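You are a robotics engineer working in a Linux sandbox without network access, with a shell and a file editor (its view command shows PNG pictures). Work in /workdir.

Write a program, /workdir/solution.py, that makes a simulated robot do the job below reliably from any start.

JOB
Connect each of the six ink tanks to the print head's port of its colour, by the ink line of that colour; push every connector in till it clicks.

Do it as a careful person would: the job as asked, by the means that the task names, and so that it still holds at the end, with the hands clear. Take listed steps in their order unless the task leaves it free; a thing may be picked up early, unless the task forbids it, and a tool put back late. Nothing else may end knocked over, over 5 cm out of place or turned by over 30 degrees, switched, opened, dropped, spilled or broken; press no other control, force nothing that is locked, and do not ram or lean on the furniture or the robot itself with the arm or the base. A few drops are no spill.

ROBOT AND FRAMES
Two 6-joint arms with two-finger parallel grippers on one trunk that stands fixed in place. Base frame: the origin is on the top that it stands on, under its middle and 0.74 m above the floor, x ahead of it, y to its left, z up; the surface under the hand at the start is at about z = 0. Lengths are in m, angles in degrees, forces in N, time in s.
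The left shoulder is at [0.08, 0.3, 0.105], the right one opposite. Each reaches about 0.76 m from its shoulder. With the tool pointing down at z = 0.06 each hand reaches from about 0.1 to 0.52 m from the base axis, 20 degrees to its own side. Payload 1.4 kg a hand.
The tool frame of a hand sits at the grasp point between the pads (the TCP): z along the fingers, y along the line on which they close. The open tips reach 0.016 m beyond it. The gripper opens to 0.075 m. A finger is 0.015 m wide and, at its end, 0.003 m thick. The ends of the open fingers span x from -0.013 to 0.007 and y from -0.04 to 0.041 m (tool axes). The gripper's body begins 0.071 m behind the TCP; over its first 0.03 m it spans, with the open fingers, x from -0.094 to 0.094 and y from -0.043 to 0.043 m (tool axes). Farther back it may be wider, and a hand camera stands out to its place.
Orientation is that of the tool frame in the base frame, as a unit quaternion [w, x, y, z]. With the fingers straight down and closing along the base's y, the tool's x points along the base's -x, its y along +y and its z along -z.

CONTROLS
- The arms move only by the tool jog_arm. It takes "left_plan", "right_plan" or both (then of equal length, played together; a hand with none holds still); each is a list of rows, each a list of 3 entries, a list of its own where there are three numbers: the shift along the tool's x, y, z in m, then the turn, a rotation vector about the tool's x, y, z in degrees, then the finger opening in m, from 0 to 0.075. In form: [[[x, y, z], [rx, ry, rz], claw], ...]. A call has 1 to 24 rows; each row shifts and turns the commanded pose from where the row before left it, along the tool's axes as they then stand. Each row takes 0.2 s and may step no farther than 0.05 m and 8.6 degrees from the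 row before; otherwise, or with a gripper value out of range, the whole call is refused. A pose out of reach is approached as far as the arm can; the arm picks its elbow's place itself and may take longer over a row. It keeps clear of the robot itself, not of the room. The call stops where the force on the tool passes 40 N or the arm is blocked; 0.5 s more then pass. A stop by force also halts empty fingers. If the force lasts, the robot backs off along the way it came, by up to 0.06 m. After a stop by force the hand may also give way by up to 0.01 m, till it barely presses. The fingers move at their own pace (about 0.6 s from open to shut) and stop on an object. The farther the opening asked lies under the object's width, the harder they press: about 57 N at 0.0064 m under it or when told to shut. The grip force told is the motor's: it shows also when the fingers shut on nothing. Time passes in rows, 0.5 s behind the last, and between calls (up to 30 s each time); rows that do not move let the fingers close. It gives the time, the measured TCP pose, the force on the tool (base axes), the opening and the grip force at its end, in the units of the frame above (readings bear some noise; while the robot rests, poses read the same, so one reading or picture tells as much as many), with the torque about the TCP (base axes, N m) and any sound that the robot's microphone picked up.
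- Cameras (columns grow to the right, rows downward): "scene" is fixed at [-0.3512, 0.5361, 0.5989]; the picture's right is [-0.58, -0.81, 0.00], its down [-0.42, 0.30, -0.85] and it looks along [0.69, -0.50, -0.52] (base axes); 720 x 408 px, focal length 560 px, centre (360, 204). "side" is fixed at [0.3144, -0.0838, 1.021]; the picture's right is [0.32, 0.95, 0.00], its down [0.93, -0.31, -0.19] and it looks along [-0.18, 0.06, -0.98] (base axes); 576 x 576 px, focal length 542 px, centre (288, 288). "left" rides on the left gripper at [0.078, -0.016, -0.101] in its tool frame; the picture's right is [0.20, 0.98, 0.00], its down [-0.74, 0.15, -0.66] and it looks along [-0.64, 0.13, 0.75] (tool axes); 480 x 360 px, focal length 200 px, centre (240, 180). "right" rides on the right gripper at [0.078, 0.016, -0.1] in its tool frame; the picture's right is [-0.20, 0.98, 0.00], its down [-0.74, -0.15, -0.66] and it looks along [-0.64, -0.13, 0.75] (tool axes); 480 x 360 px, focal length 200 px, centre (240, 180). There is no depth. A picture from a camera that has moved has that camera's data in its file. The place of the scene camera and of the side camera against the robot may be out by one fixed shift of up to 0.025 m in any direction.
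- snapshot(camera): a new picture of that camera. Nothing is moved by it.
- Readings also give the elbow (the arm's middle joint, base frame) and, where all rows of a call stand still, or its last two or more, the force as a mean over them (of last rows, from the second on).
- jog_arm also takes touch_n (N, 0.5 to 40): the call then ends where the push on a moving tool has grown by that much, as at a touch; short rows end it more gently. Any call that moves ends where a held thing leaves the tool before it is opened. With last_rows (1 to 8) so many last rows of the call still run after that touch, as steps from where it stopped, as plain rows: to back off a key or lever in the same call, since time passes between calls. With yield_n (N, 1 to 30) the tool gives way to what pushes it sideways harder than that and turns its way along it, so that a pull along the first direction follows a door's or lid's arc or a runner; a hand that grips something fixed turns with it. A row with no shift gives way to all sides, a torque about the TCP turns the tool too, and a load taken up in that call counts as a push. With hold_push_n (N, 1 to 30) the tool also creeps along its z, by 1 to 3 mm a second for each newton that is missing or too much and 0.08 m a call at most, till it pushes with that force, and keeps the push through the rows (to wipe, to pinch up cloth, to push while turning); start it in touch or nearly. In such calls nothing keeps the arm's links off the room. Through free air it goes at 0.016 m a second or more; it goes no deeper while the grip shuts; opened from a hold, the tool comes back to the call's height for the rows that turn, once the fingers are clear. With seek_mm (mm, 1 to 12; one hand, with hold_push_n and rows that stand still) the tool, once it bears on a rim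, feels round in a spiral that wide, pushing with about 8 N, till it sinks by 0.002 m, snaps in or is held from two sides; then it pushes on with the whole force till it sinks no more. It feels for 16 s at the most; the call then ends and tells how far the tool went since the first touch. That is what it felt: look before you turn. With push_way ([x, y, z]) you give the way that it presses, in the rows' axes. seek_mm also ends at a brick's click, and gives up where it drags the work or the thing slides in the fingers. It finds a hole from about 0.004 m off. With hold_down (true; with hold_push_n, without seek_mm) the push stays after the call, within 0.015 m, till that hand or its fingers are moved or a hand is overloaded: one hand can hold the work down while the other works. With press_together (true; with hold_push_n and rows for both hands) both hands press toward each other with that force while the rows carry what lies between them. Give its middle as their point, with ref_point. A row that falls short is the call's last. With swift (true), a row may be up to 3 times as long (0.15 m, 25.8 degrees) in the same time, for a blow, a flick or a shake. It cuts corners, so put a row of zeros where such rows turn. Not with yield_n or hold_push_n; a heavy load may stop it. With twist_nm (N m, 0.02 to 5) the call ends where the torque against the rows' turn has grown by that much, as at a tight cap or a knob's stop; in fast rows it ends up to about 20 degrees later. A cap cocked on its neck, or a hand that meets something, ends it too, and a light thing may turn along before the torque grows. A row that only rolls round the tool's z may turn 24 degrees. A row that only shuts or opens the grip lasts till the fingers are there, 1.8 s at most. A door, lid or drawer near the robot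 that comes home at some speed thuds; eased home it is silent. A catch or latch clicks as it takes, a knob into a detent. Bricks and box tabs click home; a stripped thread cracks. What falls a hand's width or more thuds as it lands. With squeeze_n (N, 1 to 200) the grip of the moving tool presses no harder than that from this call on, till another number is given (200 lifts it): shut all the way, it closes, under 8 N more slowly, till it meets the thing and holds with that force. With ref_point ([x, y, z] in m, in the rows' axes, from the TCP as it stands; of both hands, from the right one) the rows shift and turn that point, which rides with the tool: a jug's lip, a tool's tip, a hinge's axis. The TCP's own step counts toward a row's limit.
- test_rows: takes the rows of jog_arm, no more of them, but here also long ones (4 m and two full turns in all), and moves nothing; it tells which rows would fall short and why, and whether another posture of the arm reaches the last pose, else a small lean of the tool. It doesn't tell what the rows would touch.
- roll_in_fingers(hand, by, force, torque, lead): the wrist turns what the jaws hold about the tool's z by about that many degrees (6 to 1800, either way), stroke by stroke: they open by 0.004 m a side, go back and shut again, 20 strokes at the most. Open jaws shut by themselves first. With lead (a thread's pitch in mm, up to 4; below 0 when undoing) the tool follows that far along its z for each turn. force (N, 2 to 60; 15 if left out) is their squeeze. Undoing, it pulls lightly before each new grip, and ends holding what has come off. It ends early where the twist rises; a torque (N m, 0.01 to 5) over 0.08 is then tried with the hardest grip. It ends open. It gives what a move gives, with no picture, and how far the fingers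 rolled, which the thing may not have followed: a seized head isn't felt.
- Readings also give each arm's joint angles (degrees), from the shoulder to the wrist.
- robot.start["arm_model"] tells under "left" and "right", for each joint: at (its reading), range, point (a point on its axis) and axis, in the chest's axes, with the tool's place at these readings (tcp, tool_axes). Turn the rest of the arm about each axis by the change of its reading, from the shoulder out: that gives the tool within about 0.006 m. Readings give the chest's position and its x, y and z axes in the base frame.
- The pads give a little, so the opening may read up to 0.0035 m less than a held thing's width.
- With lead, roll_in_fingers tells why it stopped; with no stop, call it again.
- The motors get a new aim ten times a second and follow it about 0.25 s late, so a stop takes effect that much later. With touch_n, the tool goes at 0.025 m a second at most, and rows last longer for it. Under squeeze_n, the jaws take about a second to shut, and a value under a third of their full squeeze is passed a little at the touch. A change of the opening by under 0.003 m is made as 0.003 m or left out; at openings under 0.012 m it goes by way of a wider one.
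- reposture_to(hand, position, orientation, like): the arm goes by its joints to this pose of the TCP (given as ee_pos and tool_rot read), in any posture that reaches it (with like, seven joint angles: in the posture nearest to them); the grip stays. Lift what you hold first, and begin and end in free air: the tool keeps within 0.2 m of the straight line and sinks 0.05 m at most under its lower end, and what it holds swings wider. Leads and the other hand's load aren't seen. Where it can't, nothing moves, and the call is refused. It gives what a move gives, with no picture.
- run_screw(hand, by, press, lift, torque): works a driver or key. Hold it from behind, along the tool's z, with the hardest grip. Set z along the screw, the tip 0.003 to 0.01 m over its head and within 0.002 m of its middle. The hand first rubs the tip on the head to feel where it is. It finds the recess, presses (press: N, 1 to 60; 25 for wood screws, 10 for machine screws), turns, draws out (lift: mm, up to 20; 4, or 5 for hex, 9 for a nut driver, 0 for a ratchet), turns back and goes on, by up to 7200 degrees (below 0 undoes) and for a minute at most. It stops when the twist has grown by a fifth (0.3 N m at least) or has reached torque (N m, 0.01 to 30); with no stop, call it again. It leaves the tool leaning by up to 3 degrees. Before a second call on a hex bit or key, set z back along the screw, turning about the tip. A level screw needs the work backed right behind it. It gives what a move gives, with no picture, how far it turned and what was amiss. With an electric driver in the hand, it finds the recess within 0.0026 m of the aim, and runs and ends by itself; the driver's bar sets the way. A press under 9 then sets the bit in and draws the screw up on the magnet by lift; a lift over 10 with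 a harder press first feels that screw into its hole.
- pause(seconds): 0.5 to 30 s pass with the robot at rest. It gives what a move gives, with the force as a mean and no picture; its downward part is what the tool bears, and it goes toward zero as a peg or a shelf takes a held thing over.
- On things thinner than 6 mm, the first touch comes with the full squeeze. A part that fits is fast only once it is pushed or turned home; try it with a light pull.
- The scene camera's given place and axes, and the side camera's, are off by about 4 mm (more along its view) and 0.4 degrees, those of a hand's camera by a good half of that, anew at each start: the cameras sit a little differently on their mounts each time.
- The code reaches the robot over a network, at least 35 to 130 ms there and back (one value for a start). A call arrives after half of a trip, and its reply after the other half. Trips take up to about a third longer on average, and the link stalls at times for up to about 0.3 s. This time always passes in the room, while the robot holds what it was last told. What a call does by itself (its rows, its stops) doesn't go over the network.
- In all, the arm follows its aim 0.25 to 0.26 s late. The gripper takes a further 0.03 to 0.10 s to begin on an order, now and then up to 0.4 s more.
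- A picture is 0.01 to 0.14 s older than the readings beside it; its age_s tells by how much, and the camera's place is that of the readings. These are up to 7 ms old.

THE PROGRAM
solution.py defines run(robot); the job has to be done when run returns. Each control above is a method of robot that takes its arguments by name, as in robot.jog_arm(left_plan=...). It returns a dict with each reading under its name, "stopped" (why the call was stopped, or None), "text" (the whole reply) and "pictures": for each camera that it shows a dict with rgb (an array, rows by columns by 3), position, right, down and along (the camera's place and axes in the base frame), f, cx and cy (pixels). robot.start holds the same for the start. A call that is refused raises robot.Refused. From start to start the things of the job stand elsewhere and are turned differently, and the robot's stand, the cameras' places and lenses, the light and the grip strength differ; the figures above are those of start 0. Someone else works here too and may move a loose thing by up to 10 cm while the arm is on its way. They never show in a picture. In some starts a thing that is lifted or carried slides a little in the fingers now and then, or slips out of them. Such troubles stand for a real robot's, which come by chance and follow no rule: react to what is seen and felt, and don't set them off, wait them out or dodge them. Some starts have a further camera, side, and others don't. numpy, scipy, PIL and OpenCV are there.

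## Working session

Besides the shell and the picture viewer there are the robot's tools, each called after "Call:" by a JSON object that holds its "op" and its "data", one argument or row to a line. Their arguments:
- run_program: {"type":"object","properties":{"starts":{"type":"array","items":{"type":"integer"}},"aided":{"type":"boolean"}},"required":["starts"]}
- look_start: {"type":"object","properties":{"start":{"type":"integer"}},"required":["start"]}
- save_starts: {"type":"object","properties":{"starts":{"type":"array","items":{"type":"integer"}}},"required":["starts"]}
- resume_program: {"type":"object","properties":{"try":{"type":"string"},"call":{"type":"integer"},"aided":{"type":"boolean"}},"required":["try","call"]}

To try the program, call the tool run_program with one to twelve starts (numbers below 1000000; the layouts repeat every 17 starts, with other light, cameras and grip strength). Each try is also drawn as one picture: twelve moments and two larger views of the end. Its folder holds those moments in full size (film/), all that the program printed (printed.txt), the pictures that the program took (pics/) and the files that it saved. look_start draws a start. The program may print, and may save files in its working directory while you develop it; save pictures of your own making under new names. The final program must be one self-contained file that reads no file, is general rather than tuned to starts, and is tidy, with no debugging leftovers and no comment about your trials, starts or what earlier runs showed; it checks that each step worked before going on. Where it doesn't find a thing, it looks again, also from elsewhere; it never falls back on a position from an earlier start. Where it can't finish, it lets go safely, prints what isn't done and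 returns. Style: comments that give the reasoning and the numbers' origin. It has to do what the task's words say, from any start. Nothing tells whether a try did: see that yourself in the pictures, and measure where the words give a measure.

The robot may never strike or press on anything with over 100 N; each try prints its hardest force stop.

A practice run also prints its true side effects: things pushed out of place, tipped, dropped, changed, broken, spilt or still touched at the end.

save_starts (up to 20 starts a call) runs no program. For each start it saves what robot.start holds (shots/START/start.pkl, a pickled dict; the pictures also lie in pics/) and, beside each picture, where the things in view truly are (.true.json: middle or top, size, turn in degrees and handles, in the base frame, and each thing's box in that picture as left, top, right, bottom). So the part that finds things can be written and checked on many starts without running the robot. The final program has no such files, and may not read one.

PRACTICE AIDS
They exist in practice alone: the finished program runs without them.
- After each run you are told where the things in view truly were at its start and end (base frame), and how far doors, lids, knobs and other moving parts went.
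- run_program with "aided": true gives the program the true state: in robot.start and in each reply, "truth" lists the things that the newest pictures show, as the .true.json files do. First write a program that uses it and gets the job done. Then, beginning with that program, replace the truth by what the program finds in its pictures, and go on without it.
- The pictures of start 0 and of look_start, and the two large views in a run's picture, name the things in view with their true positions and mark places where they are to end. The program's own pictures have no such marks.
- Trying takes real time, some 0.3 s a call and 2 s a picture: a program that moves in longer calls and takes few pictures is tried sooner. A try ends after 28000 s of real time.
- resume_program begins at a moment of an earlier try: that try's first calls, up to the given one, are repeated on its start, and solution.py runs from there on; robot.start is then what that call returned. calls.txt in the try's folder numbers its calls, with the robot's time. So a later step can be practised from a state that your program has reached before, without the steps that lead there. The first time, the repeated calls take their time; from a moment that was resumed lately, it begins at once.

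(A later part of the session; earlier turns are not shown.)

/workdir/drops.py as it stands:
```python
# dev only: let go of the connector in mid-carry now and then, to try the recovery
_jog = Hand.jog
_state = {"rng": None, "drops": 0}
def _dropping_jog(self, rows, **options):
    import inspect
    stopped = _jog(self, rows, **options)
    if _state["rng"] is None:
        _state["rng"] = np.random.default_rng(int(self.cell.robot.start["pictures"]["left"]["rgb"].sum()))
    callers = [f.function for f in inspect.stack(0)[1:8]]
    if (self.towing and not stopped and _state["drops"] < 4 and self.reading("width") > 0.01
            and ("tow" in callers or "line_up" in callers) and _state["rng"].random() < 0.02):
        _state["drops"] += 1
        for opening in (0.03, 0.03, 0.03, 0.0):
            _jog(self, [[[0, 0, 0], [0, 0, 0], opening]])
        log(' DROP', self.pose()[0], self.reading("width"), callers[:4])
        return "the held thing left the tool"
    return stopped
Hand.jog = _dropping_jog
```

Call:
{"op": "run_program", "data": {
  "starts": [153,154,156,158,159,161,164,165,167,168]
}}

```text
start 153: the program ran to its end; ended at 1456 s after 1007 calls; force stops 0; side effects: none; picture: runs/019_start153/film.png
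truly, at the start (base frame, m): yellow ink line middle [0.166, -0.05, 0.003]; yellow connector middle [0.118, 0.198, 0.008], turned 11.0 degrees; yellow connector middle [0.215, -0.299, 0.008], turned 11.0 degrees; green ink line middle [0.22, 0.143, 0.003]; green connector middle [0.213, 0.395, 0.008], turned 2.0 degrees; green connector middle [0.227, -0.11, 0.008], turned 2.0 degrees; cyan ink line middle [0.28, -0.091, 0.003]; cyan connector middle [0.308, 0.157, 0.008], turned -17.0 degrees; cyan connector middle [0.29, -0.344, 0.008], turned 4.0 degrees; orange ink line middle [0.253, 0.029, 0.003]; orange connector middle [0.261, 0.282, 0.008], turned -1.0 degrees; orange connector middle [0.245, -0.223, 0.008], turned -2.0 degrees; black ink line middle [0.325, -0.034, 0.003]; black connector middle [0.319, 0.219, 0.008], turned 2.0 degrees; black connector middle [0.332, -0.287, 0.008], turned 1.0 degrees; magenta ink line middle [0.346, 0.053, 0.003]
truly, at the end (base frame, m): yellow ink line middle [0.34, 0.0, 0.027]; yellow connector middle [0.428, 0.188, 0.04], turned -90.0 degrees; yellow connector middle [0.428, -0.188, 0.04], turned 90.0 degrees; green ink line middle [0.314, -0.092, 0.018]; green connector middle [0.428, 0.05, 0.04], turned -90.0 degrees; green connector middle [0.428, -0.234, 0.04], turned 90.0 degrees; cyan ink line middle [0.34, 0.092, 0.023]; cyan connector middle [0.428, 0.28, 0.04], turned -90.0 degrees; cyan connector middle [0.428, -0.096, 0.04], turned 91.0 degrees; orange ink line middle [0.341, -0.091, 0.023]; orange connector middle [0.428, 0.096, 0.04], turned -89.0 degrees; orange connector middle [0.428, -0.28, 0.04], turned 89.0 degrees; black ink line middle [0.316, -0.003, 0.014]; black connector middle [0.428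, 0.142, 0.04], turned -90.0 degrees; black connector middle [0.428, -0.142, 0.04], turned 90.0 degrees; magenta ink line middle [0.315, 0.092, 0.015]
All twelve connectors are home.

start 154: the program ran to its end; ended at 1191 s after 804 calls; force stops 0; side effects: none; picture: runs/019_start154/film.png
truly, at the start (base frame, m): yellow ink line middle [0.164, -0.073, 0.003]; yellow connector middle [0.18, 0.179, 0.008], turned -4.0 degrees; yellow connector middle [0.147, -0.326, 0.008], turned -4.0 degrees; green ink line middle [0.339, 0.146, 0.004]; green connector middle [0.322, 0.398, 0.008], turned 4.0 degrees; green connector middle [0.372, -0.104, 0.008], turned 14.0 degrees; cyan ink line middle [0.255, 0.087, 0.003]; cyan connector middle [0.266, 0.34, 0.008], turned -3.0 degrees; cyan connector middle [0.244, -0.165, 0.008], turned -3.0 degrees; orange ink line middle [0.292, 0.008, 0.004]; orange connector middle [0.279, 0.26, 0.008], turned 3.0 degrees; orange connector middle [0.303, -0.243, 0.008], turned -6.0 degrees; black ink line middle [0.292, -0.051, 0.003]; black connector middle [0.325, 0.2, 0.008], turned -7.0 degrees; black connector middle [0.266, -0.301, 0.008], turned 0.0 degrees; magenta ink line middle [0.347, 0.019, 0.003]
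truly, at the end (base frame, m): yellow ink line middle [0.343, 0.007, 0.025]; yellow connector middle [0.428, 0.188, 0.04], turned -90.0 degrees; yellow connector middle [0.428, -0.188, 0.04], turned 90.0 degrees; green ink line middle [0.319, -0.08, 0.014]; green connector middle [0.428, 0.05, 0.04], turned -90.0 degrees; green connector middle [0.428, -0.234, 0.04], turned 90.0 degrees; cyan ink line middle [0.344, 0.1, 0.026]; cyan connector middle [0.428, 0.28, 0.04], turned -89.0 degrees; cyan connector middle [0.428, -0.096, 0.041], turned 89.0 degrees; orange ink line middle [0.341, -0.089, 0.024]; orange connector middle [0.428, 0.096, 0.04], turned -89.0 degrees; orange connector middle [0.428, -0.28, 0.04], turned 89.0 degrees; black ink line middle [0.316, -0.004, 0.016]; black connector middle [0.428, 0.142, 0.04], turned -90.0 degrees; black connector middle [0.428, -0.142, 0.04], turned 90.0 degrees; magenta ink line middle [0.316, 0.091, 0.015]
All twelve connectors are home.

start 156: the program ran to its end; ended at 1150 s after 802 calls; force stops 3, the hardest at 63 N; side effects: none; picture: runs/019_start156/film.png
truly, at the start (base frame, m): yellow ink line middle [0.162, -0.032, 0.003]; yellow connector middle [0.179, 0.221, 0.008], turned -4.0 degrees; yellow connector middle [0.146, -0.284, 0.008], turned -4.0 degrees; green ink line middle [0.211, -0.029, 0.003]; green connector middle [0.213, 0.224, 0.008], turned 0.0 degrees; green connector middle [0.21, -0.282, 0.008], turned 0.0 degrees; cyan ink line middle [0.289, -0.102, 0.003]; cyan connector middle [0.275, 0.151, 0.008], turned 3.0 degrees; cyan connector middle [0.306, -0.354, 0.008], turned 3.0 degrees; orange ink line middle [0.301, 0.017, 0.003]; orange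 connector middle [0.295, 0.269, 0.008], turned 0.0 degrees; orange connector middle [0.28, -0.232, 0.008], turned -19.0 degrees; black ink line middle [0.355, -0.095, 0.003]; black connector middle [0.354, 0.158, 0.008], turned 0.0 degrees; black connector middle [0.357, -0.348, 0.008], turned 0.0 degrees; magenta ink line middle [0.366, 0.022, 0.003]
truly, at the end (base frame, m): yellow ink line middle [0.35, 0.0, 0.026]; yellow connector middle [0.428, 0.188, 0.04], turned -90.0 degrees; yellow connector middle [0.428, -0.188, 0.04], turned 90.0 degrees; green ink line middle [0.316, -0.1, 0.016]; green connector middle [0.428, 0.05, 0.04], turned -90.0 degrees; green connector middle [0.428, -0.234, 0.04], turned 90.0 degrees; cyan ink line middle [0.353, 0.085, 0.024]; cyan connector middle [0.428, 0.28, 0.04], turned -90.0 degrees; cyan connector middle [0.428, -0.096, 0.04], turned 89.0 degrees; orange ink line middle [0.34, -0.091, 0.024]; orange connector middle [0.427, 0.096, 0.04], turned -93.0 degrees; orange connector middle [0.428, -0.28, 0.04], turned 90.0 degrees; black ink line middle [0.315, 0.0, 0.015]; black connector middle [0.428, 0.142, 0.04], turned -89.0 degrees; black connector middle [0.428, -0.142, 0.04], turned 90.0 degrees; magenta ink line middle [0.319, 0.083, 0.013]
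All twelve connectors are home.

start 158: the program ran to its end; ended at 1141 s after 820 calls; force stops 0; side effects: none; picture: runs/019_start158/film.png
truly, at the start (base frame, m): yellow ink line middle [0.168, 0.081, 0.003]; yellow connector middle [0.148, 0.333, 0.008], turned 5.0 degrees; yellow connector middle [0.188, -0.172, 0.008], turned 5.0 degrees; green ink line middle [0.213, -0.033, 0.003]; green connector middle [0.211, 0.22, 0.008], turned 0.0 degrees; green connector middle [0.214, -0.286, 0.008], turned 0.0 degrees; cyan ink line middle [0.264, -0.074, 0.003]; cyan connector middle [0.267, 0.179, 0.008], turned -1.0 degrees; cyan connector middle [0.261, -0.327, 0.008], turned -1.0 degrees; orange ink line middle [0.305, 0.046, 0.003]; orange connector middle [0.332, 0.297, 0.008], turned -6.0 degrees; orange connector middle [0.279, -0.206, 0.008], turned -6.0 degrees; black ink line middle [0.324, -0.053, 0.003]; black connector middle [0.335, 0.2, 0.008], turned -3.0 degrees; black connector middle [0.313, -0.306, 0.008], turned -3.0 degrees; magenta ink line middle [0.371, -0.042, 0.003]
truly, at the end (base frame, m): yellow ink line middle [0.34, -0.002, 0.026]; yellow connector middle [0.428, 0.188, 0.04], turned -90.0 degrees; yellow connector middle [0.428, -0.188, 0.04], turned 90.0 degrees; green ink line middle [0.315, -0.095, 0.016]; green connector middle [0.428, 0.05, 0.04], turned -90.0 degrees; green connector middle [0.428, -0.234, 0.04], turned 90.0 degrees; cyan ink line middle [0.339, 0.092, 0.026]; cyan connector middle [0.428, 0.28, 0.04], turned -90.0 degrees; cyan connector middle [0.428, -0.096, 0.04], turned 90.0 degrees; orange ink line middle [0.341, -0.091, 0.025]; orange connector middle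 [0.428, 0.096, 0.04], turned -90.0 degrees; orange connector middle [0.428, -0.28, 0.04], turned 90.0 degrees; black ink line middle [0.318, 0.008, 0.015]; black connector middle [0.428, 0.142, 0.04], turned -90.0 degrees; black connector middle [0.428, -0.142, 0.04], turned 90.0 degrees; magenta ink line middle [0.316, 0.085, 0.015]
All twelve connectors are home.

start 159: the program ran to its end; ended at 1354 s after 945 calls; force stops 6, the hardest at 55 N; side effects: none; picture: runs/019_start159/film.png
truly, at the start (base frame, m): yellow ink line middle [0.236, -0.166, 0.003]; yellow connector middle [0.221, 0.086, 0.008], turned 9.0 degrees; yellow connector middle [0.234, -0.419, 0.008], turned -1.0 degrees; green ink line middle [0.187, -0.02, 0.003]; green connector middle [0.161, 0.232, 0.008], turned 6.0 degrees; green connector middle [0.212, -0.271, 0.008], turned 6.0 degrees; cyan ink line middle [0.254, -0.042, 0.003]; cyan connector middle [0.243, 0.211, 0.008], turned 4.0 degrees; cyan connector middle [0.262, -0.295, 0.008], turned 2.0 degrees; orange ink line middle [0.321, 0.091, 0.003]; orange connector middle [0.346, 0.343, 0.008], turned -5.0 degrees; orange connector middle [0.273, -0.156, 0.008], turned -18.0 degrees; black ink line middle [0.313, -0.122, 0.003]; black connector middle [0.34, 0.129, 0.008], turned -4.0 degrees; black connector middle [0.274, -0.372, 0.008], turned -8.0 degrees; magenta ink line middle [0.355, -0.029, 0.003]
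truly, at the end (base frame, m): yellow ink line middle [0.349, -0.054, 0.017]; yellow connector middle [0.428, 0.138, 0.04], turned -89.0 degrees; yellow connector middle [0.428, -0.238, 0.04], turned 89.0 degrees; green ink line middle [0.318, -0.128, 0.017]; green connector middle [0.428, 0.0, 0.04], turned -90.0 degrees; green connector middle [0.428, -0.284, 0.041], turned 90.0 degrees; cyan ink line middle [0.343, 0.041, 0.017]; cyan connector middle [0.428, 0.23, 0.04], turned -89.0 degrees; cyan connector middle [0.428, -0.146, 0.04], turned 90.0 degrees; orange ink line middle [0.346, -0.137, 0.018]; orange connector middle [0.428, 0.046, 0.04], turned -119.0 degrees; orange connector middle [0.428, -0.33, 0.04], turned -108.0 degrees; black ink line middle [0.328, -0.072, 0.019]; black connector middle [0.428, 0.092, 0.04], turned -90.0 degrees; black connector middle [0.426, -0.192, 0.04], turned 90.0 degrees; magenta ink line middle [0.32, 0.043, 0.013]
All twelve connectors are home.

start 161: the program ran to its end; ended at 989 s after 698 calls; force stops 0; side effects: none; picture: runs/019_start161/film.png
truly, at the start (base frame, m): yellow ink line middle [0.175, -0.131, 0.003]; yellow connector middle [0.125, 0.117, 0.008], turned 11.0 degrees; yellow connector middle [0.224, -0.379, 0.008], turned 11.0 degrees; green ink line middle [0.202, -0.008, 0.003]; green connector middle [0.185, 0.244, 0.008], turned 4.0 degrees; green connector middle [0.22, -0.261, 0.008], turned 4.0 degrees; cyan ink line middle [0.262, -0.03, 0.003]; cyan connector middle [0.266, 0.223, 0.008], turned -1.0 degrees; cyan connector middle [0.259, -0.283, 0.008], turned -1.0 degrees; orange ink line middle [0.303, 0.088, 0.003]; orange connector middle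 [0.305, 0.341, 0.008], turned 0.0 degrees; orange connector middle [0.301, -0.165, 0.008], turned 0.0 degrees; black ink line middle [0.346, -0.1, 0.003]; black connector middle [0.319, 0.152, 0.008], turned 4.0 degrees; black connector middle [0.377, -0.351, 0.008], turned 7.0 degrees; magenta ink line middle [0.357, 0.03, 0.003]
truly, at the end (base frame, m): yellow ink line middle [0.342, 0.0, 0.026]; yellow connector middle [0.428, 0.188, 0.04], turned -90.0 degrees; yellow connector middle [0.428, -0.188, 0.04], turned 89.0 degrees; green ink line middle [0.314, -0.092, 0.019]; green connector middle [0.428, 0.05, 0.04], turned -90.0 degrees; green connector middle [0.428, -0.234, 0.04], turned 90.0 degrees; cyan ink line middle [0.342, 0.09, 0.024]; cyan connector middle [0.428, 0.28, 0.04], turned -89.0 degrees; cyan connector middle [0.428, -0.096, 0.04], turned 89.0 degrees; orange ink line middle [0.342, -0.086, 0.023]; orange connector middle [0.428, 0.096, 0.04], turned -89.0 degrees; orange connector middle [0.428, -0.28, 0.04], turned 89.0 degrees; black ink line middle [0.315, 0.0, 0.015]; black connector middle [0.428, 0.142, 0.04], turned -90.0 degrees; black connector middle [0.428, -0.142, 0.04], turned 90.0 degrees; magenta ink line middle [0.315, 0.085, 0.016]
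All twelve connectors are home.

start 164: the program ran to its end; ended at 1237 s after 936 calls; force stops 3, the hardest at 40 N; side effects: none; picture: runs/019_start164/film.png
truly, at the start (base frame, m): yellow ink line middle [0.17, 0.06, 0.003]; yellow connector middle [0.159, 0.312, 0.008], turned 3.0 degrees; yellow connector middle [0.181, -0.193, 0.008], turned 3.0 degrees; green ink line middle [0.219, 0.151, 0.003]; green connector middle [0.215, 0.404, 0.008], turned 1.0 degrees; green connector middle [0.223, -0.102, 0.008], turned 1.0 degrees; cyan ink line middle [0.269, 0.011, 0.003]; cyan connector middle [0.243, 0.262, 0.008], turned 6.0 degrees; cyan connector middle [0.296, -0.241, 0.008], turned 6.0 degrees; orange ink line middle [0.296, 0.196, 0.003]; orange connector middle [0.28, 0.449, 0.008], turned 4.0 degrees; orange connector middle [0.312, -0.056, 0.008], turned 4.0 degrees; black ink line middle [0.341, -0.021, 0.005]; black connector middle [0.358, 0.229, 0.008], turned 5.0 degrees; black connector middle [0.371, -0.261, 0.008], turned 29.0 degrees; magenta ink line middle [0.345, 0.132, 0.003]
truly, at the end (base frame, m): yellow ink line middle [0.341, 0.097, 0.026]; yellow connector middle [0.428, 0.288, 0.04], turned -90.0 degrees; yellow connector middle [0.428, -0.088, 0.04], turned 89.0 degrees; green ink line middle [0.314, 0.009, 0.017]; green connector middle [0.428, 0.15, 0.04], turned -90.0 degrees; green connector middle [0.428, -0.134, 0.04], turned 90.0 degrees; cyan ink line middle [0.339, 0.189, 0.022]; cyan connector middle [0.428, 0.38, 0.041], turned -90.0 degrees; cyan connector middle [0.428, 0.004, 0.04], turned 89.0 degrees; orange ink line middle [0.342, 0.007, 0.021]; orange connector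 middle [0.428, 0.196, 0.04], turned -90.0 degrees; orange connector middle [0.428, -0.18, 0.04], turned 89.0 degrees; black ink line middle [0.33, 0.098, 0.022]; black connector middle [0.428, 0.242, 0.04], turned -90.0 degrees; black connector middle [0.428, -0.042, 0.04], turned 90.0 degrees; magenta ink line middle [0.323, 0.17, 0.018]
All twelve connectors are home.

start 165: the program ran to its end; ended at 1005 s after 774 calls; force stops 0; side effects: none; picture: runs/019_start165/film.png
truly, at the start (base frame, m): yellow ink line middle [0.151, -0.253, 0.003]; yellow connector middle [0.199, -0.004, 0.008], turned -11.0 degrees; yellow connector middle [0.102, -0.501, 0.008], turned -11.0 degrees; green ink line middle [0.214, -0.112, 0.003]; green connector middle [0.207, 0.141, 0.008], turned 2.0 degrees; green connector middle [0.222, -0.365, 0.008], turned 2.0 degrees; cyan ink line middle [0.297, -0.296, 0.003]; cyan connector middle [0.261, -0.046, 0.008], turned 4.0 degrees; cyan connector middle [0.333, -0.546, 0.008], turned 8.0 degrees; orange ink line middle [0.277, -0.19, 0.004]; orange connector middle [0.271, 0.062, 0.008], turned 5.0 degrees; orange connector middle [0.295, -0.438, 0.008], turned 20.0 degrees; black ink line middle [0.315, -0.279, 0.004]; black connector middle [0.339, -0.028, 0.008], turned -1.0 degrees; black connector middle [0.278, -0.527, 0.008], turned -1.0 degrees; magenta ink line middle [0.356, -0.189, 0.003]
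truly, at the end (base frame, m): yellow ink line middle [0.343, -0.199, 0.021]; yellow connector middle [0.428, -0.012, 0.04], turned -90.0 degrees; yellow connector middle [0.428, -0.388, 0.04], turned 90.0 degrees; green ink line middle [0.316, -0.293, 0.014]; green connector middle [0.428, -0.15, 0.04], turned -90.0 degrees; green connector middle [0.428, -0.434, 0.04], turned 90.0 degrees; cyan ink line middle [0.343, -0.113, 0.017]; cyan connector middle [0.428, 0.08, 0.04], turned -90.0 degrees; cyan connector middle [0.428, -0.296, 0.04], turned 89.0 degrees; orange ink line middle [0.341, -0.29, 0.021]; orange connector middle [0.428, -0.104, 0.04], turned -89.0 degrees; orange connector middle [0.428, -0.48, 0.04], turned 89.0 degrees; black ink line middle [0.317, -0.198, 0.023]; black connector middle [0.428, -0.058, 0.04], turned -90.0 degrees; black connector middle [0.428, -0.342, 0.04], turned 90.0 degrees; magenta ink line middle [0.329, -0.112, 0.02]
All twelve connectors are home.

start 167: the program ran to its end; ended at 1192 s after 872 calls; force stops 0; side effects: none; picture: runs/019_start167/film.png
truly, at the start (base frame, m): yellow ink line middle [0.208, -0.225, 0.003]; yellow connector middle [0.173, 0.026, 0.008], turned 9.0 degrees; yellow connector middle [0.244, -0.475, 0.008], turned 8.0 degrees; green ink line middle [0.183, -0.13, 0.003]; green connector middle [0.151, 0.121, 0.008], turned 7.0 degrees; green connector middle [0.216, -0.381, 0.008], turned 7.0 degrees; cyan ink line middle [0.256, -0.026, 0.003]; cyan connector middle [0.267, 0.227, 0.008], turned -2.0 degrees; cyan connector middle [0.245, -0.278, 0.008], turned -2.0 degrees; orange ink line middle [0.372, 0.016, 0.003]; orange connector middle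 [0.389, 0.269, 0.008], turned -4.0 degrees; orange connector middle [0.352, -0.236, 0.008], turned -4.0 degrees; black ink line middle [0.324, -0.082, 0.004]; black connector middle [0.316, 0.17, 0.008], turned -2.0 degrees; black connector middle [0.337, -0.334, 0.008], turned 0.0 degrees; magenta ink line middle [0.321, -0.113, 0.003]
truly, at the end (base frame, m): yellow ink line middle [0.342, -0.103, 0.02]; yellow connector middle [0.428, 0.088, 0.04], turned -89.0 degrees; yellow connector middle [0.428, -0.288, 0.04], turned 90.0 degrees; green ink line middle [0.314, -0.192, 0.017]; green connector middle [0.428, -0.05, 0.04], turned -90.0 degrees; green connector middle [0.428, -0.334, 0.04], turned 90.0 degrees; cyan ink line middle [0.342, -0.007, 0.022]; cyan connector middle [0.427, 0.18, 0.04], turned -89.0 degrees; cyan connector middle [0.428, -0.196, 0.04], turned 89.0 degrees; orange ink line middle [0.345, -0.194, 0.015]; orange connector middle [0.428, -0.004, 0.04], turned -91.0 degrees; orange connector middle [0.428, -0.38, 0.04], turned 90.0 degrees; black ink line middle [0.318, -0.089, 0.013]; black connector middle [0.428, 0.042, 0.04], turned -90.0 degrees; black connector middle [0.428, -0.242, 0.04], turned 90.0 degrees; magenta ink line middle [0.317, -0.02, 0.02]
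All twelve connectors are home.

start 168: the program ran to its end; ended at 1118 s after 804 calls; force stops 0; side effects: none; picture: runs/019_start168/film.png
truly, at the start (base frame, m): yellow ink line middle [0.17, -0.215, 0.003]; yellow connector middle [0.137, 0.036, 0.008], turned 7.0 degrees; yellow connector middle [0.203, -0.466, 0.008], turned 7.0 degrees; green ink line middle [0.183, -0.036, 0.003]; green connector middle [0.147, 0.214, 0.008], turned 8.0 degrees; green connector middle [0.219, -0.287, 0.008], turned 8.0 degrees; cyan ink line middle [0.26, -0.158, 0.003]; cyan connector middle [0.242, 0.094, 0.008], turned 4.0 degrees; cyan connector middle [0.278, -0.411, 0.008], turned 4.0 degrees; orange ink line middle [0.305, -0.041, 0.004]; orange connector middle [0.319, 0.197, 0.008], turned 18.0 degrees; orange connector middle [0.285, -0.274, 0.008], turned 26.0 degrees; black ink line middle [0.301, -0.09, 0.003]; black connector middle [0.274, 0.162, 0.008], turned 6.0 degrees; black connector middle [0.327, -0.341, 0.008], turned 6.0 degrees; magenta ink line middle [0.37, -0.136, 0.003]
truly, at the end (base frame, m): yellow ink line middle [0.345, -0.098, 0.021]; yellow connector middle [0.428, 0.088, 0.04], turned -90.0 degrees; yellow connector middle [0.428, -0.288, 0.04], turned 90.0 degrees; green ink line middle [0.315, -0.192, 0.017]; green connector middle [0.428, -0.05, 0.04], turned -90.0 degrees; green connector middle [0.428, -0.334, 0.04], turned 90.0 degrees; cyan ink line middle [0.341, -0.005, 0.022]; cyan connector middle [0.428, 0.18, 0.04], turned -89.0 degrees; cyan connector middle [0.428, -0.196, 0.04], turned 89.0 degrees; orange ink line middle [0.343, -0.191, 0.019]; orange connector middle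 [0.428, -0.004, 0.04], turned -89.0 degrees; orange connector middle [0.428, -0.38, 0.04], turned 89.0 degrees; black ink line middle [0.321, -0.089, 0.015]; black connector middle [0.428, 0.042, 0.04], turned -90.0 degrees; black connector middle [0.428, -0.242, 0.04], turned 90.0 degrees; magenta ink line middle [0.323, -0.023, 0.012]
All twelve connectors are home.
```

```bash
cd /workdir; for d in runs/019_*; do echo $d drops $(grep -c DROP $d/dev.txt) snap $(grep -c snap $d/dev.txt) $(grep -c PLUGGED $d/dev.txt) $(grep -c ' choose' $d/dev.txt) snag $(grep -c SNAG $d/dev.txt) run $(grep -c runaway $d/dev.txt) nf $(grep -c 'NOT FOUND' $d/dev.txt) again $(grep -c ' again' $d/dev.txt) $(grep 'seat' $d/dev.txt | awk '{printf "%d ", $4}'); done; python3 lg.py runs/019_start156 runs/019_start159 runs/019_start164 | grep -E "^==|STOP|DROP|SNAG|NOT|pull|again|runaway" | sed 's/stopped in row [0-9]* ([a-z]* hand): the force on the tool passed its limit//g' | cut -c1-420
```

```text
runs/019_start153 drops 4 snap 12 12 25 snag 4 run 0 nf 0 again 0 -1 0 -1 1 0 0 0 0 1 -1 0 0
runs/019_start154 drops 2 snap 12 12 18 snag 2 run 0 nf 0 again 0 0 0 -1 1 0 1 0 -3 0 -1 0 -1
runs/019_start156 drops 2 snap 13 12 18 snag 2 run 0 nf 0 again 0 -1 0 -1 1 2 0 -1 -1 1 0 0 -1
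runs/019_start158 drops 4 snap 12 12 20 snag 3 run 0 nf 0 again 0 -2 -1 -2 0 0 0 -2 -2 0 0 1 -1
runs/019_start159 drops 4 snap 12 12 29 snag 5 run 0 nf 0 again 0 0 1 0 1 0 0 0 0 2 -1 -2 0
runs/019_start161 drops 3 snap 12 12 16 snag 3 run 0 nf 0 again 0 -1 0 -1 1 0 0 -1 -1 0 0 0 0
runs/019_start164 drops 4 snap 12 12 21 snag 3 run 0 nf 0 again 0 -3 0 -1 1 -1 0 0 0 1 -1 0 0
runs/019_start165 drops 4 snap 12 12 18 snag 5 run 0 nf 0 again 0 0 0 0 1 0 -1 -1 0 1 0 0 0
runs/019_start167 drops 4 snap 12 12 19 snag 2 run 0 nf 0 again 0 0 0 0 1 1 1 -1 -1 1 0 0 0
runs/019_start168 drops 4 snap 12 12 18 snag 4 run 0 nf 0 again 0 -1 0 0 1 0 0 1 0 0 0 0 1
== runs/019_start156
magenta 1 plug rank 2.1 cost 0.8 [0.361 -0.187] -79 ('r', ([8., 43.])) tg 1.0 t 376 # 42 |sF 3.4 d1.5 d-0.6 g14.8 ~2 ~3 ~4 <DROP [0.383 -0.040 0.049] 0.0 ['follow', 'line', 'line_up', 'run']> L <entered [9.4 -2.2 1.7]> ~2 <lost it 0.0> <spare ((0.873033423533683), ([0.28 , -0.130, 0.007]), (0.0))>
green 1 plug rank 1.0 cost 0.8 [0.207 -0.325] -88 ('r', ([8., 43.])) tg 0.0 t 556 # 56 |sT 11.0 d1.2 d1. g13.9 ~2 <DROP [0.294 -0.237 0.109] 0.0 ['tow', 'follow', 'go', 'travel']> <SNAG [2, 2, 2, 1] [1.3, 2.4, -0.4]> <go failed right [0.358 -0.224 0.087] [2. 43.]>
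orange 0 plug rank 1.0 cost 1.0 [0.293 0.176] 99 ('r', ([0., 43.])) tg 1.0 t 1009 # 90 |sT 8.1 d0.8 d1.9 g13.9 <SNAG [6, 4, 11, 20] [2.5, 4.7, -3.0]> d0.6
orange 0 plug rank 2.0 cost 5.0 [0.288 0.172] 99 ('r', ([0., 43.])) tg 1.0 t 1047 # 94 |sT 15.0 d1.9 d1.5 g14.8 ~8 ~5 ~4 L <entered [8.6 1.5 1.]> <STOP  at 48 N (the re> <STOP  at 63 N (the re>!11 <STOP  at 45 N (the re> OK
== runs/019_start159
orange 1 move rank 4.8 cost 4.1 [0.287 -0.151] -92 ('r', ([180., 0.])) (([0.3 , -0.331]), -90) tg 0.0 t 424 # 42 |sT 1.5 d0.7 d0.2 g14.1 <DROP [0.293 -0.112 0.088] 0.0 ['tow', 'follow', 'lift', 'carry']> <SNAG [3, 2, 4, 3] [2.3, 0.6, 0.6]>
green 1 plug rank 4.3 cost 0.0 [0.227 -0.319] -71 ('r', ([0., 43.])) tg 0.0 t 471 # 47 |sT 2.7 d-0. d0.9 g13.9 ~3 <DROP [0.248 -0.263 0.098] 0.0 ['tow', 'follow', 'go', 'travel']> <SNAG [2, 2] [0.1, 0.4, -1.0]> <go failed right [0.373 -0.277 0.087] [1. 43.]>
orange 1 plug rank 5.8 cost 2.6 [0.303 -0.132] -69 ('r', ([16., 43.])) tg 1.0 t 503 # 51 |sT 5.1 d0.7 d1.6 g13.9 ~13 <SNAG [11, 14, 15, 15, 16, 16, 17, 18, 19] [2.3, 0.8, 1.8]> <go failed right [0.375 -0.323 0.088] [1. 43.]> d3.9S <go failed right [0.253 -0.111 0.16] [0. 8.]> <STOP  at 53 N (the re> <go failed right [0.208 -0.111 0.16] [0. 8.]> <STOP  at 40 N (the re>
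magenta 0 plug rank 5.1 cost 1.6 [0.352 0.277] 99 ('l', ([-16., 43.])) tg 1.0 t 553 # 55 <STOP  at 53 N (the r> <go failed right [0.2 -0.5 0.18] [-45. 10.]>
orange 0 plug rank 7.3 cost 1.0 [0.310 0.199] 92 ('r', ([0., 43.])) tg 0.0 t 563 # 55 <STOP  at 43 N (the r> <go failed right [0.310 0.185 0.079] [-268. 43.]>
magenta 0 plug rank 6.1 cost 5.6 [0.352 0.277] 99 ('l', ([-16., 43.])) tg 1.0 t 574 # 55 <STOP  at 55 N (the re> <go failed right [0.2 -0.5 0.18] [-45. 10.]>
cyan 0 plug rank 7.3 cost 2.4 [0.246 0.248] 83 ('l', ([-24., 43.])) tg 0.0 t 577 # 55 <STOP  at 50 N (the re> <go failed right [0.2 -0.5 0.18] [-45. 10.]>
orange 1 plug rank 6.6 cost 5.0 [0.319 -0.132] 0 ('r', ([0., 43.])) tg 0.6 t 579 # 55 |sT 69.4 |sT 0.6 d0.2 d-0.5 g14.1 ~13 <DROP [0.263 -0.166 0.092] 0.0 ['tow', 'follow', 'go', 'travel']> <SNAG [10] [0.0, 1.3, 1.7]> <go failed right [0.373 -0.323 0.086] [1. 43.]>
green 1 move rank 3.5 cost 8.6 [0.230 -0.273] -53 ('r', ([180., -15.])) (([0.34 , -0.303]), -60) tg 0.0 t 960 # 85 |sT 0.7 d-0.1 d1.4 g13.9 ~2 <DROP [0.285 -0.260 0.089] 0.0 ['tow', 'follow', 'go', 'travel']> <SNAG [2, 2, 1] [0.5, -0.1, -0.3]> <go failed right [0.34 -0.303 0.081] [-240. -15.]> d0.1
== runs/019_start164
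cyan 1 plug rank 3.0 cost 0.0 [0.298 -0.249] -87 ('l', ([0., 43.])) tg 0.0 t 211 # 31 |sT 6.8 d0.1 d-0.6 g14.0 ~4 ~4 ~4 L <entered [5.8 -3.5 0.4]> <STOP  at 40 N (the rea>!14 OK
green 0 plug rank 2.0 cost 0.0 [0.227 0.403] 91 ('l', ([0., 43.])) tg 0.0 t 289 # 37 |sT 1.5 d0.2 d-0.5 g14.0 <DROP [0.231 0.375 0.051] 0.0 ['tow', 'follow', 'lift', 'carry']> <SNAG [2, 3] [-0.2, -1.0, -0.6]>
green 1 plug rank 0.0 cost 1.0 [0.230 -0.112] -82 ('l', ([0., 43.])) tg 0.0 t 442 # 51 |sT 0.6 d0.9 d-0.3 g14.0 ~3 <DROP [0.338 -0.128 0.091] 0.0 ['tow', 'follow', 'go', 'travel']> <SNAG [3, 2, 2, 2, 1, 2, 2] [-0.5, 0.2, 0.3]> <go failed left [0.369 -0.137 0.086] [-1. 43.]>
yellow 1 plug rank 2.0 cost 1.0 [0.185 -0.201] -89 ('l', ([0., 43.])) tg 0.0 t 493 # 56 |sT 4.7 d1.3 d0.6 g14.0 ~5 ~4 ~3 L <entered [7.4 -1.4 0.7]> <STOP  at 40 N (the rea> <STOP  at 40 N (the rea> ~4 <DROP [0.400 -0.095 0.049] 0.0 ['follow', 'line', 'line_up', 'run']> L <entered [8.9 -1.1 1.7]> <spare ((0.769856434349519), ([0.28 , -0.124 , 0.007]), (0.0))>
cyan 0 plug rank 2.7 cost 0.0 [0.252 0.333] 67 ('l', ([0., 43.])) tg 0.0 t 736 # 74 |sT 0.9 d-0.2 d-1.4 g14.0 ~2 ~5 <DROP [0.4 0.374 0.074] 0.0 ['tow', 'follow', 'run', 'carry']> <SNAG [2] [-0.4, -0.3, -0.4]> <spare ((0.771562462971548), ([0.28 , 0.375, 0.007]), (0.0))>
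```

```bash
cd /workdir && ls && cat mk.sh && wc -l src/*.py && cat src/00_head.py && cat src/50_motion.py
```

```text
cal0.pkl
cal0.py
cal1.py
cal12.pkl
cal5.pkl
dev.py
dev.txt
dev2.py
devlib.py
devload.py
drops.py
e1.py
e2.py
e3.py
e4.py
e5.py
e6.py
e7.py
e8.py
ed.py
fake.py
g.py
hoses.pkl
k.py
kin.py
lg.py
lg.sh
ls_shots.py
mk.sh
mont.py
pd0.py
pics
pushstat.py
pushstat2.py
resume.py
runs
sh.py
shots
showlog.py
solution.py
src
src_v2
src_v3
src_v4
src_v5
src_v6
start0
t1.py
t10.py
t11.py
t12.py
t13.py
t14.py
t15.py
t16.py
t17.py
t18.py
t19.py
t2.py
t20.py
t21.py
t22.py
t23.py
t24.py
t25.py
t26.py
t27.py
t28.py
t29.py
t3.py
t30.py
t31.py
t32.py
t33.py
t34.py
t35.py
t4.py
t5.py
t6.py
t7.py
t8.py
t9.py
v1_solution.py
v2a_solution.py
v4_solution.py
v5_solution.py
v6_solution.py
viz
#!/bin/bash
cd /workdir; cat src/[0-7]*.py dev.py "$@" > solution.py && python3 -c "import solution" && echo built
    18 src/00_head.py
   129 src/10_kin.py
   227 src/20_calib.py
   186 src/30_ports.py
   256 src/40_connectors.py
   112 src/45_table.py
   220 src/50_motion.py
   267 src/60_plan.py
   171 src/65_plug.py
   417 src/70_job.py
  2003 total
"""Connects six ink tanks to the print head's ports of the same colour.

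The arms are soft and their readings are degrees off, so everything is aimed by the hand cameras:

1. Both hands look at the ring marks round the twelve ports. One fit to these pictures gives the
   ports' places and colours together with the arms' reading errors.
2. The connectors on the table are found by colour and shape, and put in an order that keeps
   plugged hoses off those that are still to be taken.
3. Each connector is taken with the fingers leaning forward; one that can't be taken like that
   is first laid down elsewhere. It is measured in the fingers, led into its port and pushed
   harder and harder till it clicks.
4. All twelve are looked at once more, and any that isn't home is pushed again or plugged anew.

Lengths are in m, angles in rad and forces in N, unless something else is said.
"""
import cv2
import numpy as np
from scipy.spatial.transform import Rotation
# --------------------------------------------------------------------------- moving a hand

# Balls that cover a hand, in tool axes: x, y, z, radius. The fingers' come in mirrored pairs
# and move outward with the opening.
FINGER_BALLS = np.array([[-0.003, 0.001, 0.008, 0.008], [-0.012, 0.004, -0.020, 0.016], [-0.048, 0.012, -0.046, 0.014],
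                         [-0.086, 0.016, -0.068, 0.015], [-0.005, 0.014, -0.062, 0.018]])
BODY_BALLS = np.array([[-0.044, 0.0, -0.108, 0.052], [-0.044, 0.0, -0.166, 0.045], [0.025, 0.0, -0.110, 0.015]])
CAMERA_RADIUS, LINK_RADIUS, POST_RADIUS, SHOULDER_RADIUS = 0.02, 0.042, 0.05, 0.055
MOTOR_OUT, MOTOR_RADIUS = 0.066, 0.039  # the wrist's yaw motor stands out along its axis
# The boxes seen from the side, as steps: how far behind the front each begins, its top, and
# whether it is only on the tanks' side. Bases, the head's pipes, tanks, caps and bottles, the head's board.
STEPS = [(0.0, 0.087, False), (0.008, 0.135, False), (0.008, 0.205, True), (0.04, 0.24, True), (0.08, 0.24, False)]
HOSE_TOP = 0.045  # plugged hoses leave their ports at 0.04 m and sag from there
MOST_LAG = 0.018  # the soft wrist gives 0.003 to 0.005 m a newton, so this tells a pull of about 5 N


class Hand:
    """Moves one arm. Poses here are true ones; the reading errors are put in and taken out."""

    def __init__(self, cell, name):
        self.cell, self.name, self.side = cell, name, SIDE[name]
        self.arm = cell.rig.arms[name]
        self.chain = self.arm.chain
        self.opening = cell.reply[name + "_width"]
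        self.towing = False  # whether a line is in the fingers
        self.rest = np.array([0.20, self.side * 0.50, 0.18]), tool_rot(self.side * np.radians(45), np.radians(10))
        self.rest_balls = self.balls(self.chain.joints(*self.rest), 0.075)

    def reading(self, key):
        return self.cell.reply[f"{self.name}_{key}"]

    def read_q(self):
        return self.chain.joints(*read_pose(self.cell.reply, self.name))

    def q(self):
        return self.arm.true_joints(self.read_q())

    def pose(self):
        return self.chain.pose(self.q())

    def look(self):
        reply = self.cell.robot.snapshot(camera=self.name)
        note_truth(reply)  #dev
        return Shot(self.arm, reply["pictures"][self.name], self.reading("width"))

    # ---- room

    def balls(self, q, opening):
        """Centres and radii of the balls round the hand (first) and round the two long links."""
        points, axes, pos, rot = self.chain.links(q)
        fingers = FINGER_BALLS + [0, opening / 2, 0, 0]
        local = np.vstack([fingers, fingers * [1, -1, 1, 1], BODY_BALLS, np.r_[self.arm.mount_pos, CAMERA_RADIUS]])
        hand = pos[..., None, :] + local[:, :3] @ np.swapaxes(rot, -1, -2)
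        motor = points[..., 4:5, :] - MOTOR_OUT * axes[..., 4:5, :]
        share = np.linspace(0, 1, 5)[:, None]
        links = [points[..., i:i + 1, :] * (1 - share) + points[..., i + 1:i + 2, :] * share for i in (2, 1)]
        return np.concatenate([hand, motor] + links, -2), np.r_[local[:, 3], MOTOR_RADIUS, np.full(10, LINK_RADIUS)]

    def box_gaps(self, points):
        rig = self.cell.rig
        ahead, gaps = rig.before_fronts(points), np.inf
        aside = -np.inf if rig.tanks is None else (rig.boxes[:, 1].mean() - points[..., 1]) * (1 - 2 * rig.tanks) + 0.02
        for back, top, tanks_only in STEPS:
            beyond = np.stack(np.broadcast_arrays(ahead + back, points[..., 2] - top, aside if tanks_only else -np.inf))
            gaps = np.minimum(gaps, np.linalg.norm(np.maximum(beyond, 0), axis=0))
        return gaps

    def room(self, q, opening, floor=True):
        """The least gap to the boxes, the robot and (with floor) the lines."""
        centres, radii = self.balls(q, opening)
        gaps = np.minimum(self.box_gaps(centres), np.hypot(centres[..., 0], centres[..., 1]) - POST_RADIUS)
        if floor:
            gaps = np.minimum(gaps, centres[..., 2] - HOSE_TOP)
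        others, other_radii = self.cell.other(self).rest_balls  # only one arm works at a time
        apart = np.linalg.norm(centres[..., None, :] - others, axis=-1) - other_radii
        gaps = np.minimum(gaps, apart.min(-1) - 0.01) - radii
        hand, own = centres[..., :-10, :], centres[..., -5:, :]
        own = np.concatenate([own, np.broadcast_to(self.chain.base + 0.035 * UP, own[..., :1, :].shape)], -2)
        apart = np.linalg.norm(hand[..., None, :] - own[..., None, :, :], axis=-1).min(-1)
        return np.minimum(gaps.min(-1), (apart - SHOULDER_RADIUS - radii[:-10]).min(-1))

    def can_stand(self, pos, rot, opening, gap=0.005, floor=True):
        """Whether poses leave this gap, and of each joint's range a degree per millimetre of it."""
        q = self.chain.joints(pos, rot)
        return (self.chain.slack(q) > np.radians(1000 * gap)) & (self.room(q, opening, floor) > gap)

    # ---- motion

    def jog(self, rows, **options):
        """Send rows, a call's worth at a time; returns why it stopped, or None."""
        for first in range(0, len(rows), 24):
            self.cell.reply = self.cell.robot.jog_arm(**{self.name + "_plan": rows[first:first + 24]}, **options)
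            if self.cell.reply["stopped"] and not options: log('   STOP', self.cell.reply["stopped"][:120], extras(self.cell.reply))  #dev
            if self.cell.reply["stopped"]:
                break
        return self.cell.reply["stopped"]

    def rows(self, poses, step=0.04):
        """Rows that lead the command through these poses, counted from the first of them."""
        rows = []
        for (pos, rot), (next_pos, next_rot) in zip(poses, poses[1:]):
            swing = rotvec_of(rot.T @ next_rot)
            count = int(np.ceil(max(np.linalg.norm(next_pos - pos) / step, np.degrees(np.linalg.norm(swing)) / 8, 1)))
            for i in range(count):
                shift = (rot @ turn(swing * i / count)).T @ (next_pos - pos) / count
                rows.append([shift.tolist(), np.degrees(swing / count).tolist(), float(self.opening)])
        return rows

    def tow(self, rows):
        """Send rows a few centimetres at a time, and take them all back where the line catches on something."""
        pos, rot = read_pose(self.cell.reply, self.name)
        sent, way = 0, 0.0
        lags = []  #dev
        for count, (shift, swing, _) in enumerate(rows, 1):
            pos, rot = pos + rot @ shift, rot @ turn(np.radians(swing))
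            way += np.linalg.norm(shift) + 0.0005 * np.linalg.norm(swing)
            if way > 0.018 or count == len(rows):
                stopped = self.jog(rows[sent:count])
                sent, way = count, 0.0
                lags.append(round(1e3 * np.linalg.norm(self.reading("ee_pos") - pos)))  #dev
                if stopped or np.linalg.norm(self.reading("ee_pos") - pos) > MOST_LAG:
                    log('   SNAG', lags, self.reading('ft_force')); keep(self.look(), 'snag')  #dev
                    back = [[(-turn(-np.radians(swing)) @ shift).tolist(), np.negative(swing).tolist(), opening]
                            for shift, swing, opening in rows[:sent][::-1]]
                    self.jog([] if stopped else back)
                    return "caught"
        log('   lag', max(lags))  #dev
        return None

    def follow(self, true_qs, step=0.04, **options):
        """Through these joint angles; returns why it stopped, or None."""
        poses = [read_pose(self.cell.reply, self.name)] + [self.chain.pose(self.arm.read_joints(q)) for q in true_qs]
        if self.towing and len(true_qs) > 1:
            return self.tow(self.rows(poses, 0.02))
        return self.jog(self.rows(poses, step), **options)

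    def line(self, pos, rot, step=0.03, **options):
        """Straight to a pose close by; the caller knows that the way is free."""
        return self.follow([self.chain.joints(pos, rot)], step, **options)

    def miss(self, pos, rot):
        """How far the hand is from a pose; a degree counts as half a millimetre."""
        at, turned = self.pose()
        return np.linalg.norm(at - pos) + np.degrees(np.linalg.norm(rotvec_of(turned.T @ rot))) * 0.0005

    def at_work(self):
        return self.miss(*self.rest) > 0.03

    def settle(self, pos, rot, within=0.0015, tries=3):
        """Friction leaves the arm a millimetre or two short; ask for the rest again."""
        for _ in range(tries):
            if self.miss(pos, rot) < within or self.line(pos, rot):
                break

    def grip(self, opening, **options):
        self.opening = opening
        self.jog([[[0, 0, 0], [0, 0, 0], float(opening)]], **options)

    def route(self, goal, allowed=None):
        """Joint angles along a free way to the goal: direct, or by a few turning points."""
        start = self.q()
        opening = max(self.opening, self.reading("width"))
        least = min(0.012, self.room(start, opening) - 0.002, self.room(goal, opening) - 0.002)

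        def leg(a, b):
            qs = np.linspace(a, b, int(np.abs(b - a).max() / np.radians(4)) + 2)
            free = (self.room(qs, opening) > least).all()
            return list(qs[1:]) if free and (allowed is None or allowed(*self.chain.pose(qs))) else None

        def backed_off(q):
            pos, rot = self.chain.pose(q)
            qs = self.chain.joints(pos + [[-0.02, 0, 0.02], [-0.05, 0, 0.03], [0, 0, 0.06], [-0.08, 0, 0.08]], rot)
            return [[]] + [[q] for q in qs[self.chain.slack(qs) > 0]]

        middle = (start + goal) / 2
        tucked = [[np.r_[middle[0], np.radians([lean, 105 - lean, 60]), middle[4:]]] for lean in (0, -25)]
        ways = [a + via + b for via in [[]] + tucked for a in backed_off(start) for b in backed_off(goal)]
        places, rots = self.chain.pose(np.linspace(start, goal, 6))
        for rise in (0.0, 0.02):  # with the tool on a straight line
            straight = self.chain.joints(np.linspace(places[0], places[-1], 6) + rise * UP, rots)[1:-1]
            ways += [list(straight)] if self.chain.slack(straight).min() > 0 else []
        ways = [[start] + way + [goal] for way in ways]
        for way in sorted(ways, key=lambda way: np.abs(np.diff(way, axis=0)).max(1).sum() + 0.1 * len(way)):
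            path = []
            for a, b in zip(way, way[1:]):
                part = leg(a, b)
                if part is None:
                    break
                path += part
            else:
                return path
        return None

    def travel(self, pos, rot, allowed=None):
        """Go to a pose in free air, after the other arm has made room; False where that fails."""
        other = self.cell.other(self)
        if other.at_work() and not other.go(*other.rest):
            return False
        return self.go(pos, rot, allowed)

    def go(self, pos, rot, allowed=None):
        goal = self.chain.joints(pos, rot)
        path = self.route(goal, allowed) if self.chain.slack(goal) > 0 else None
        if path is None or self.follow(path) or self.miss(pos, rot) > 0.04:
            log('   go failed', self.name, pos, np.degrees(yaw_tilt(rot)).round(), 'no path' if path is None else '')  #dev
            return False
        self.settle(pos, rot, 0.004, 2)
        return True


class Cell:
    """The robot with its two hands and what it knows of the ports."""

    def __init__(self, robot):
        self.robot, self.reply = robot, robot.start
        self.rig = Rig(robot.start)
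        self.hands = {name: Hand(self, name) for name in SIDE}

    def other(self, hand):
        return self.hands["right" if hand.name == "left" else "left"]
```

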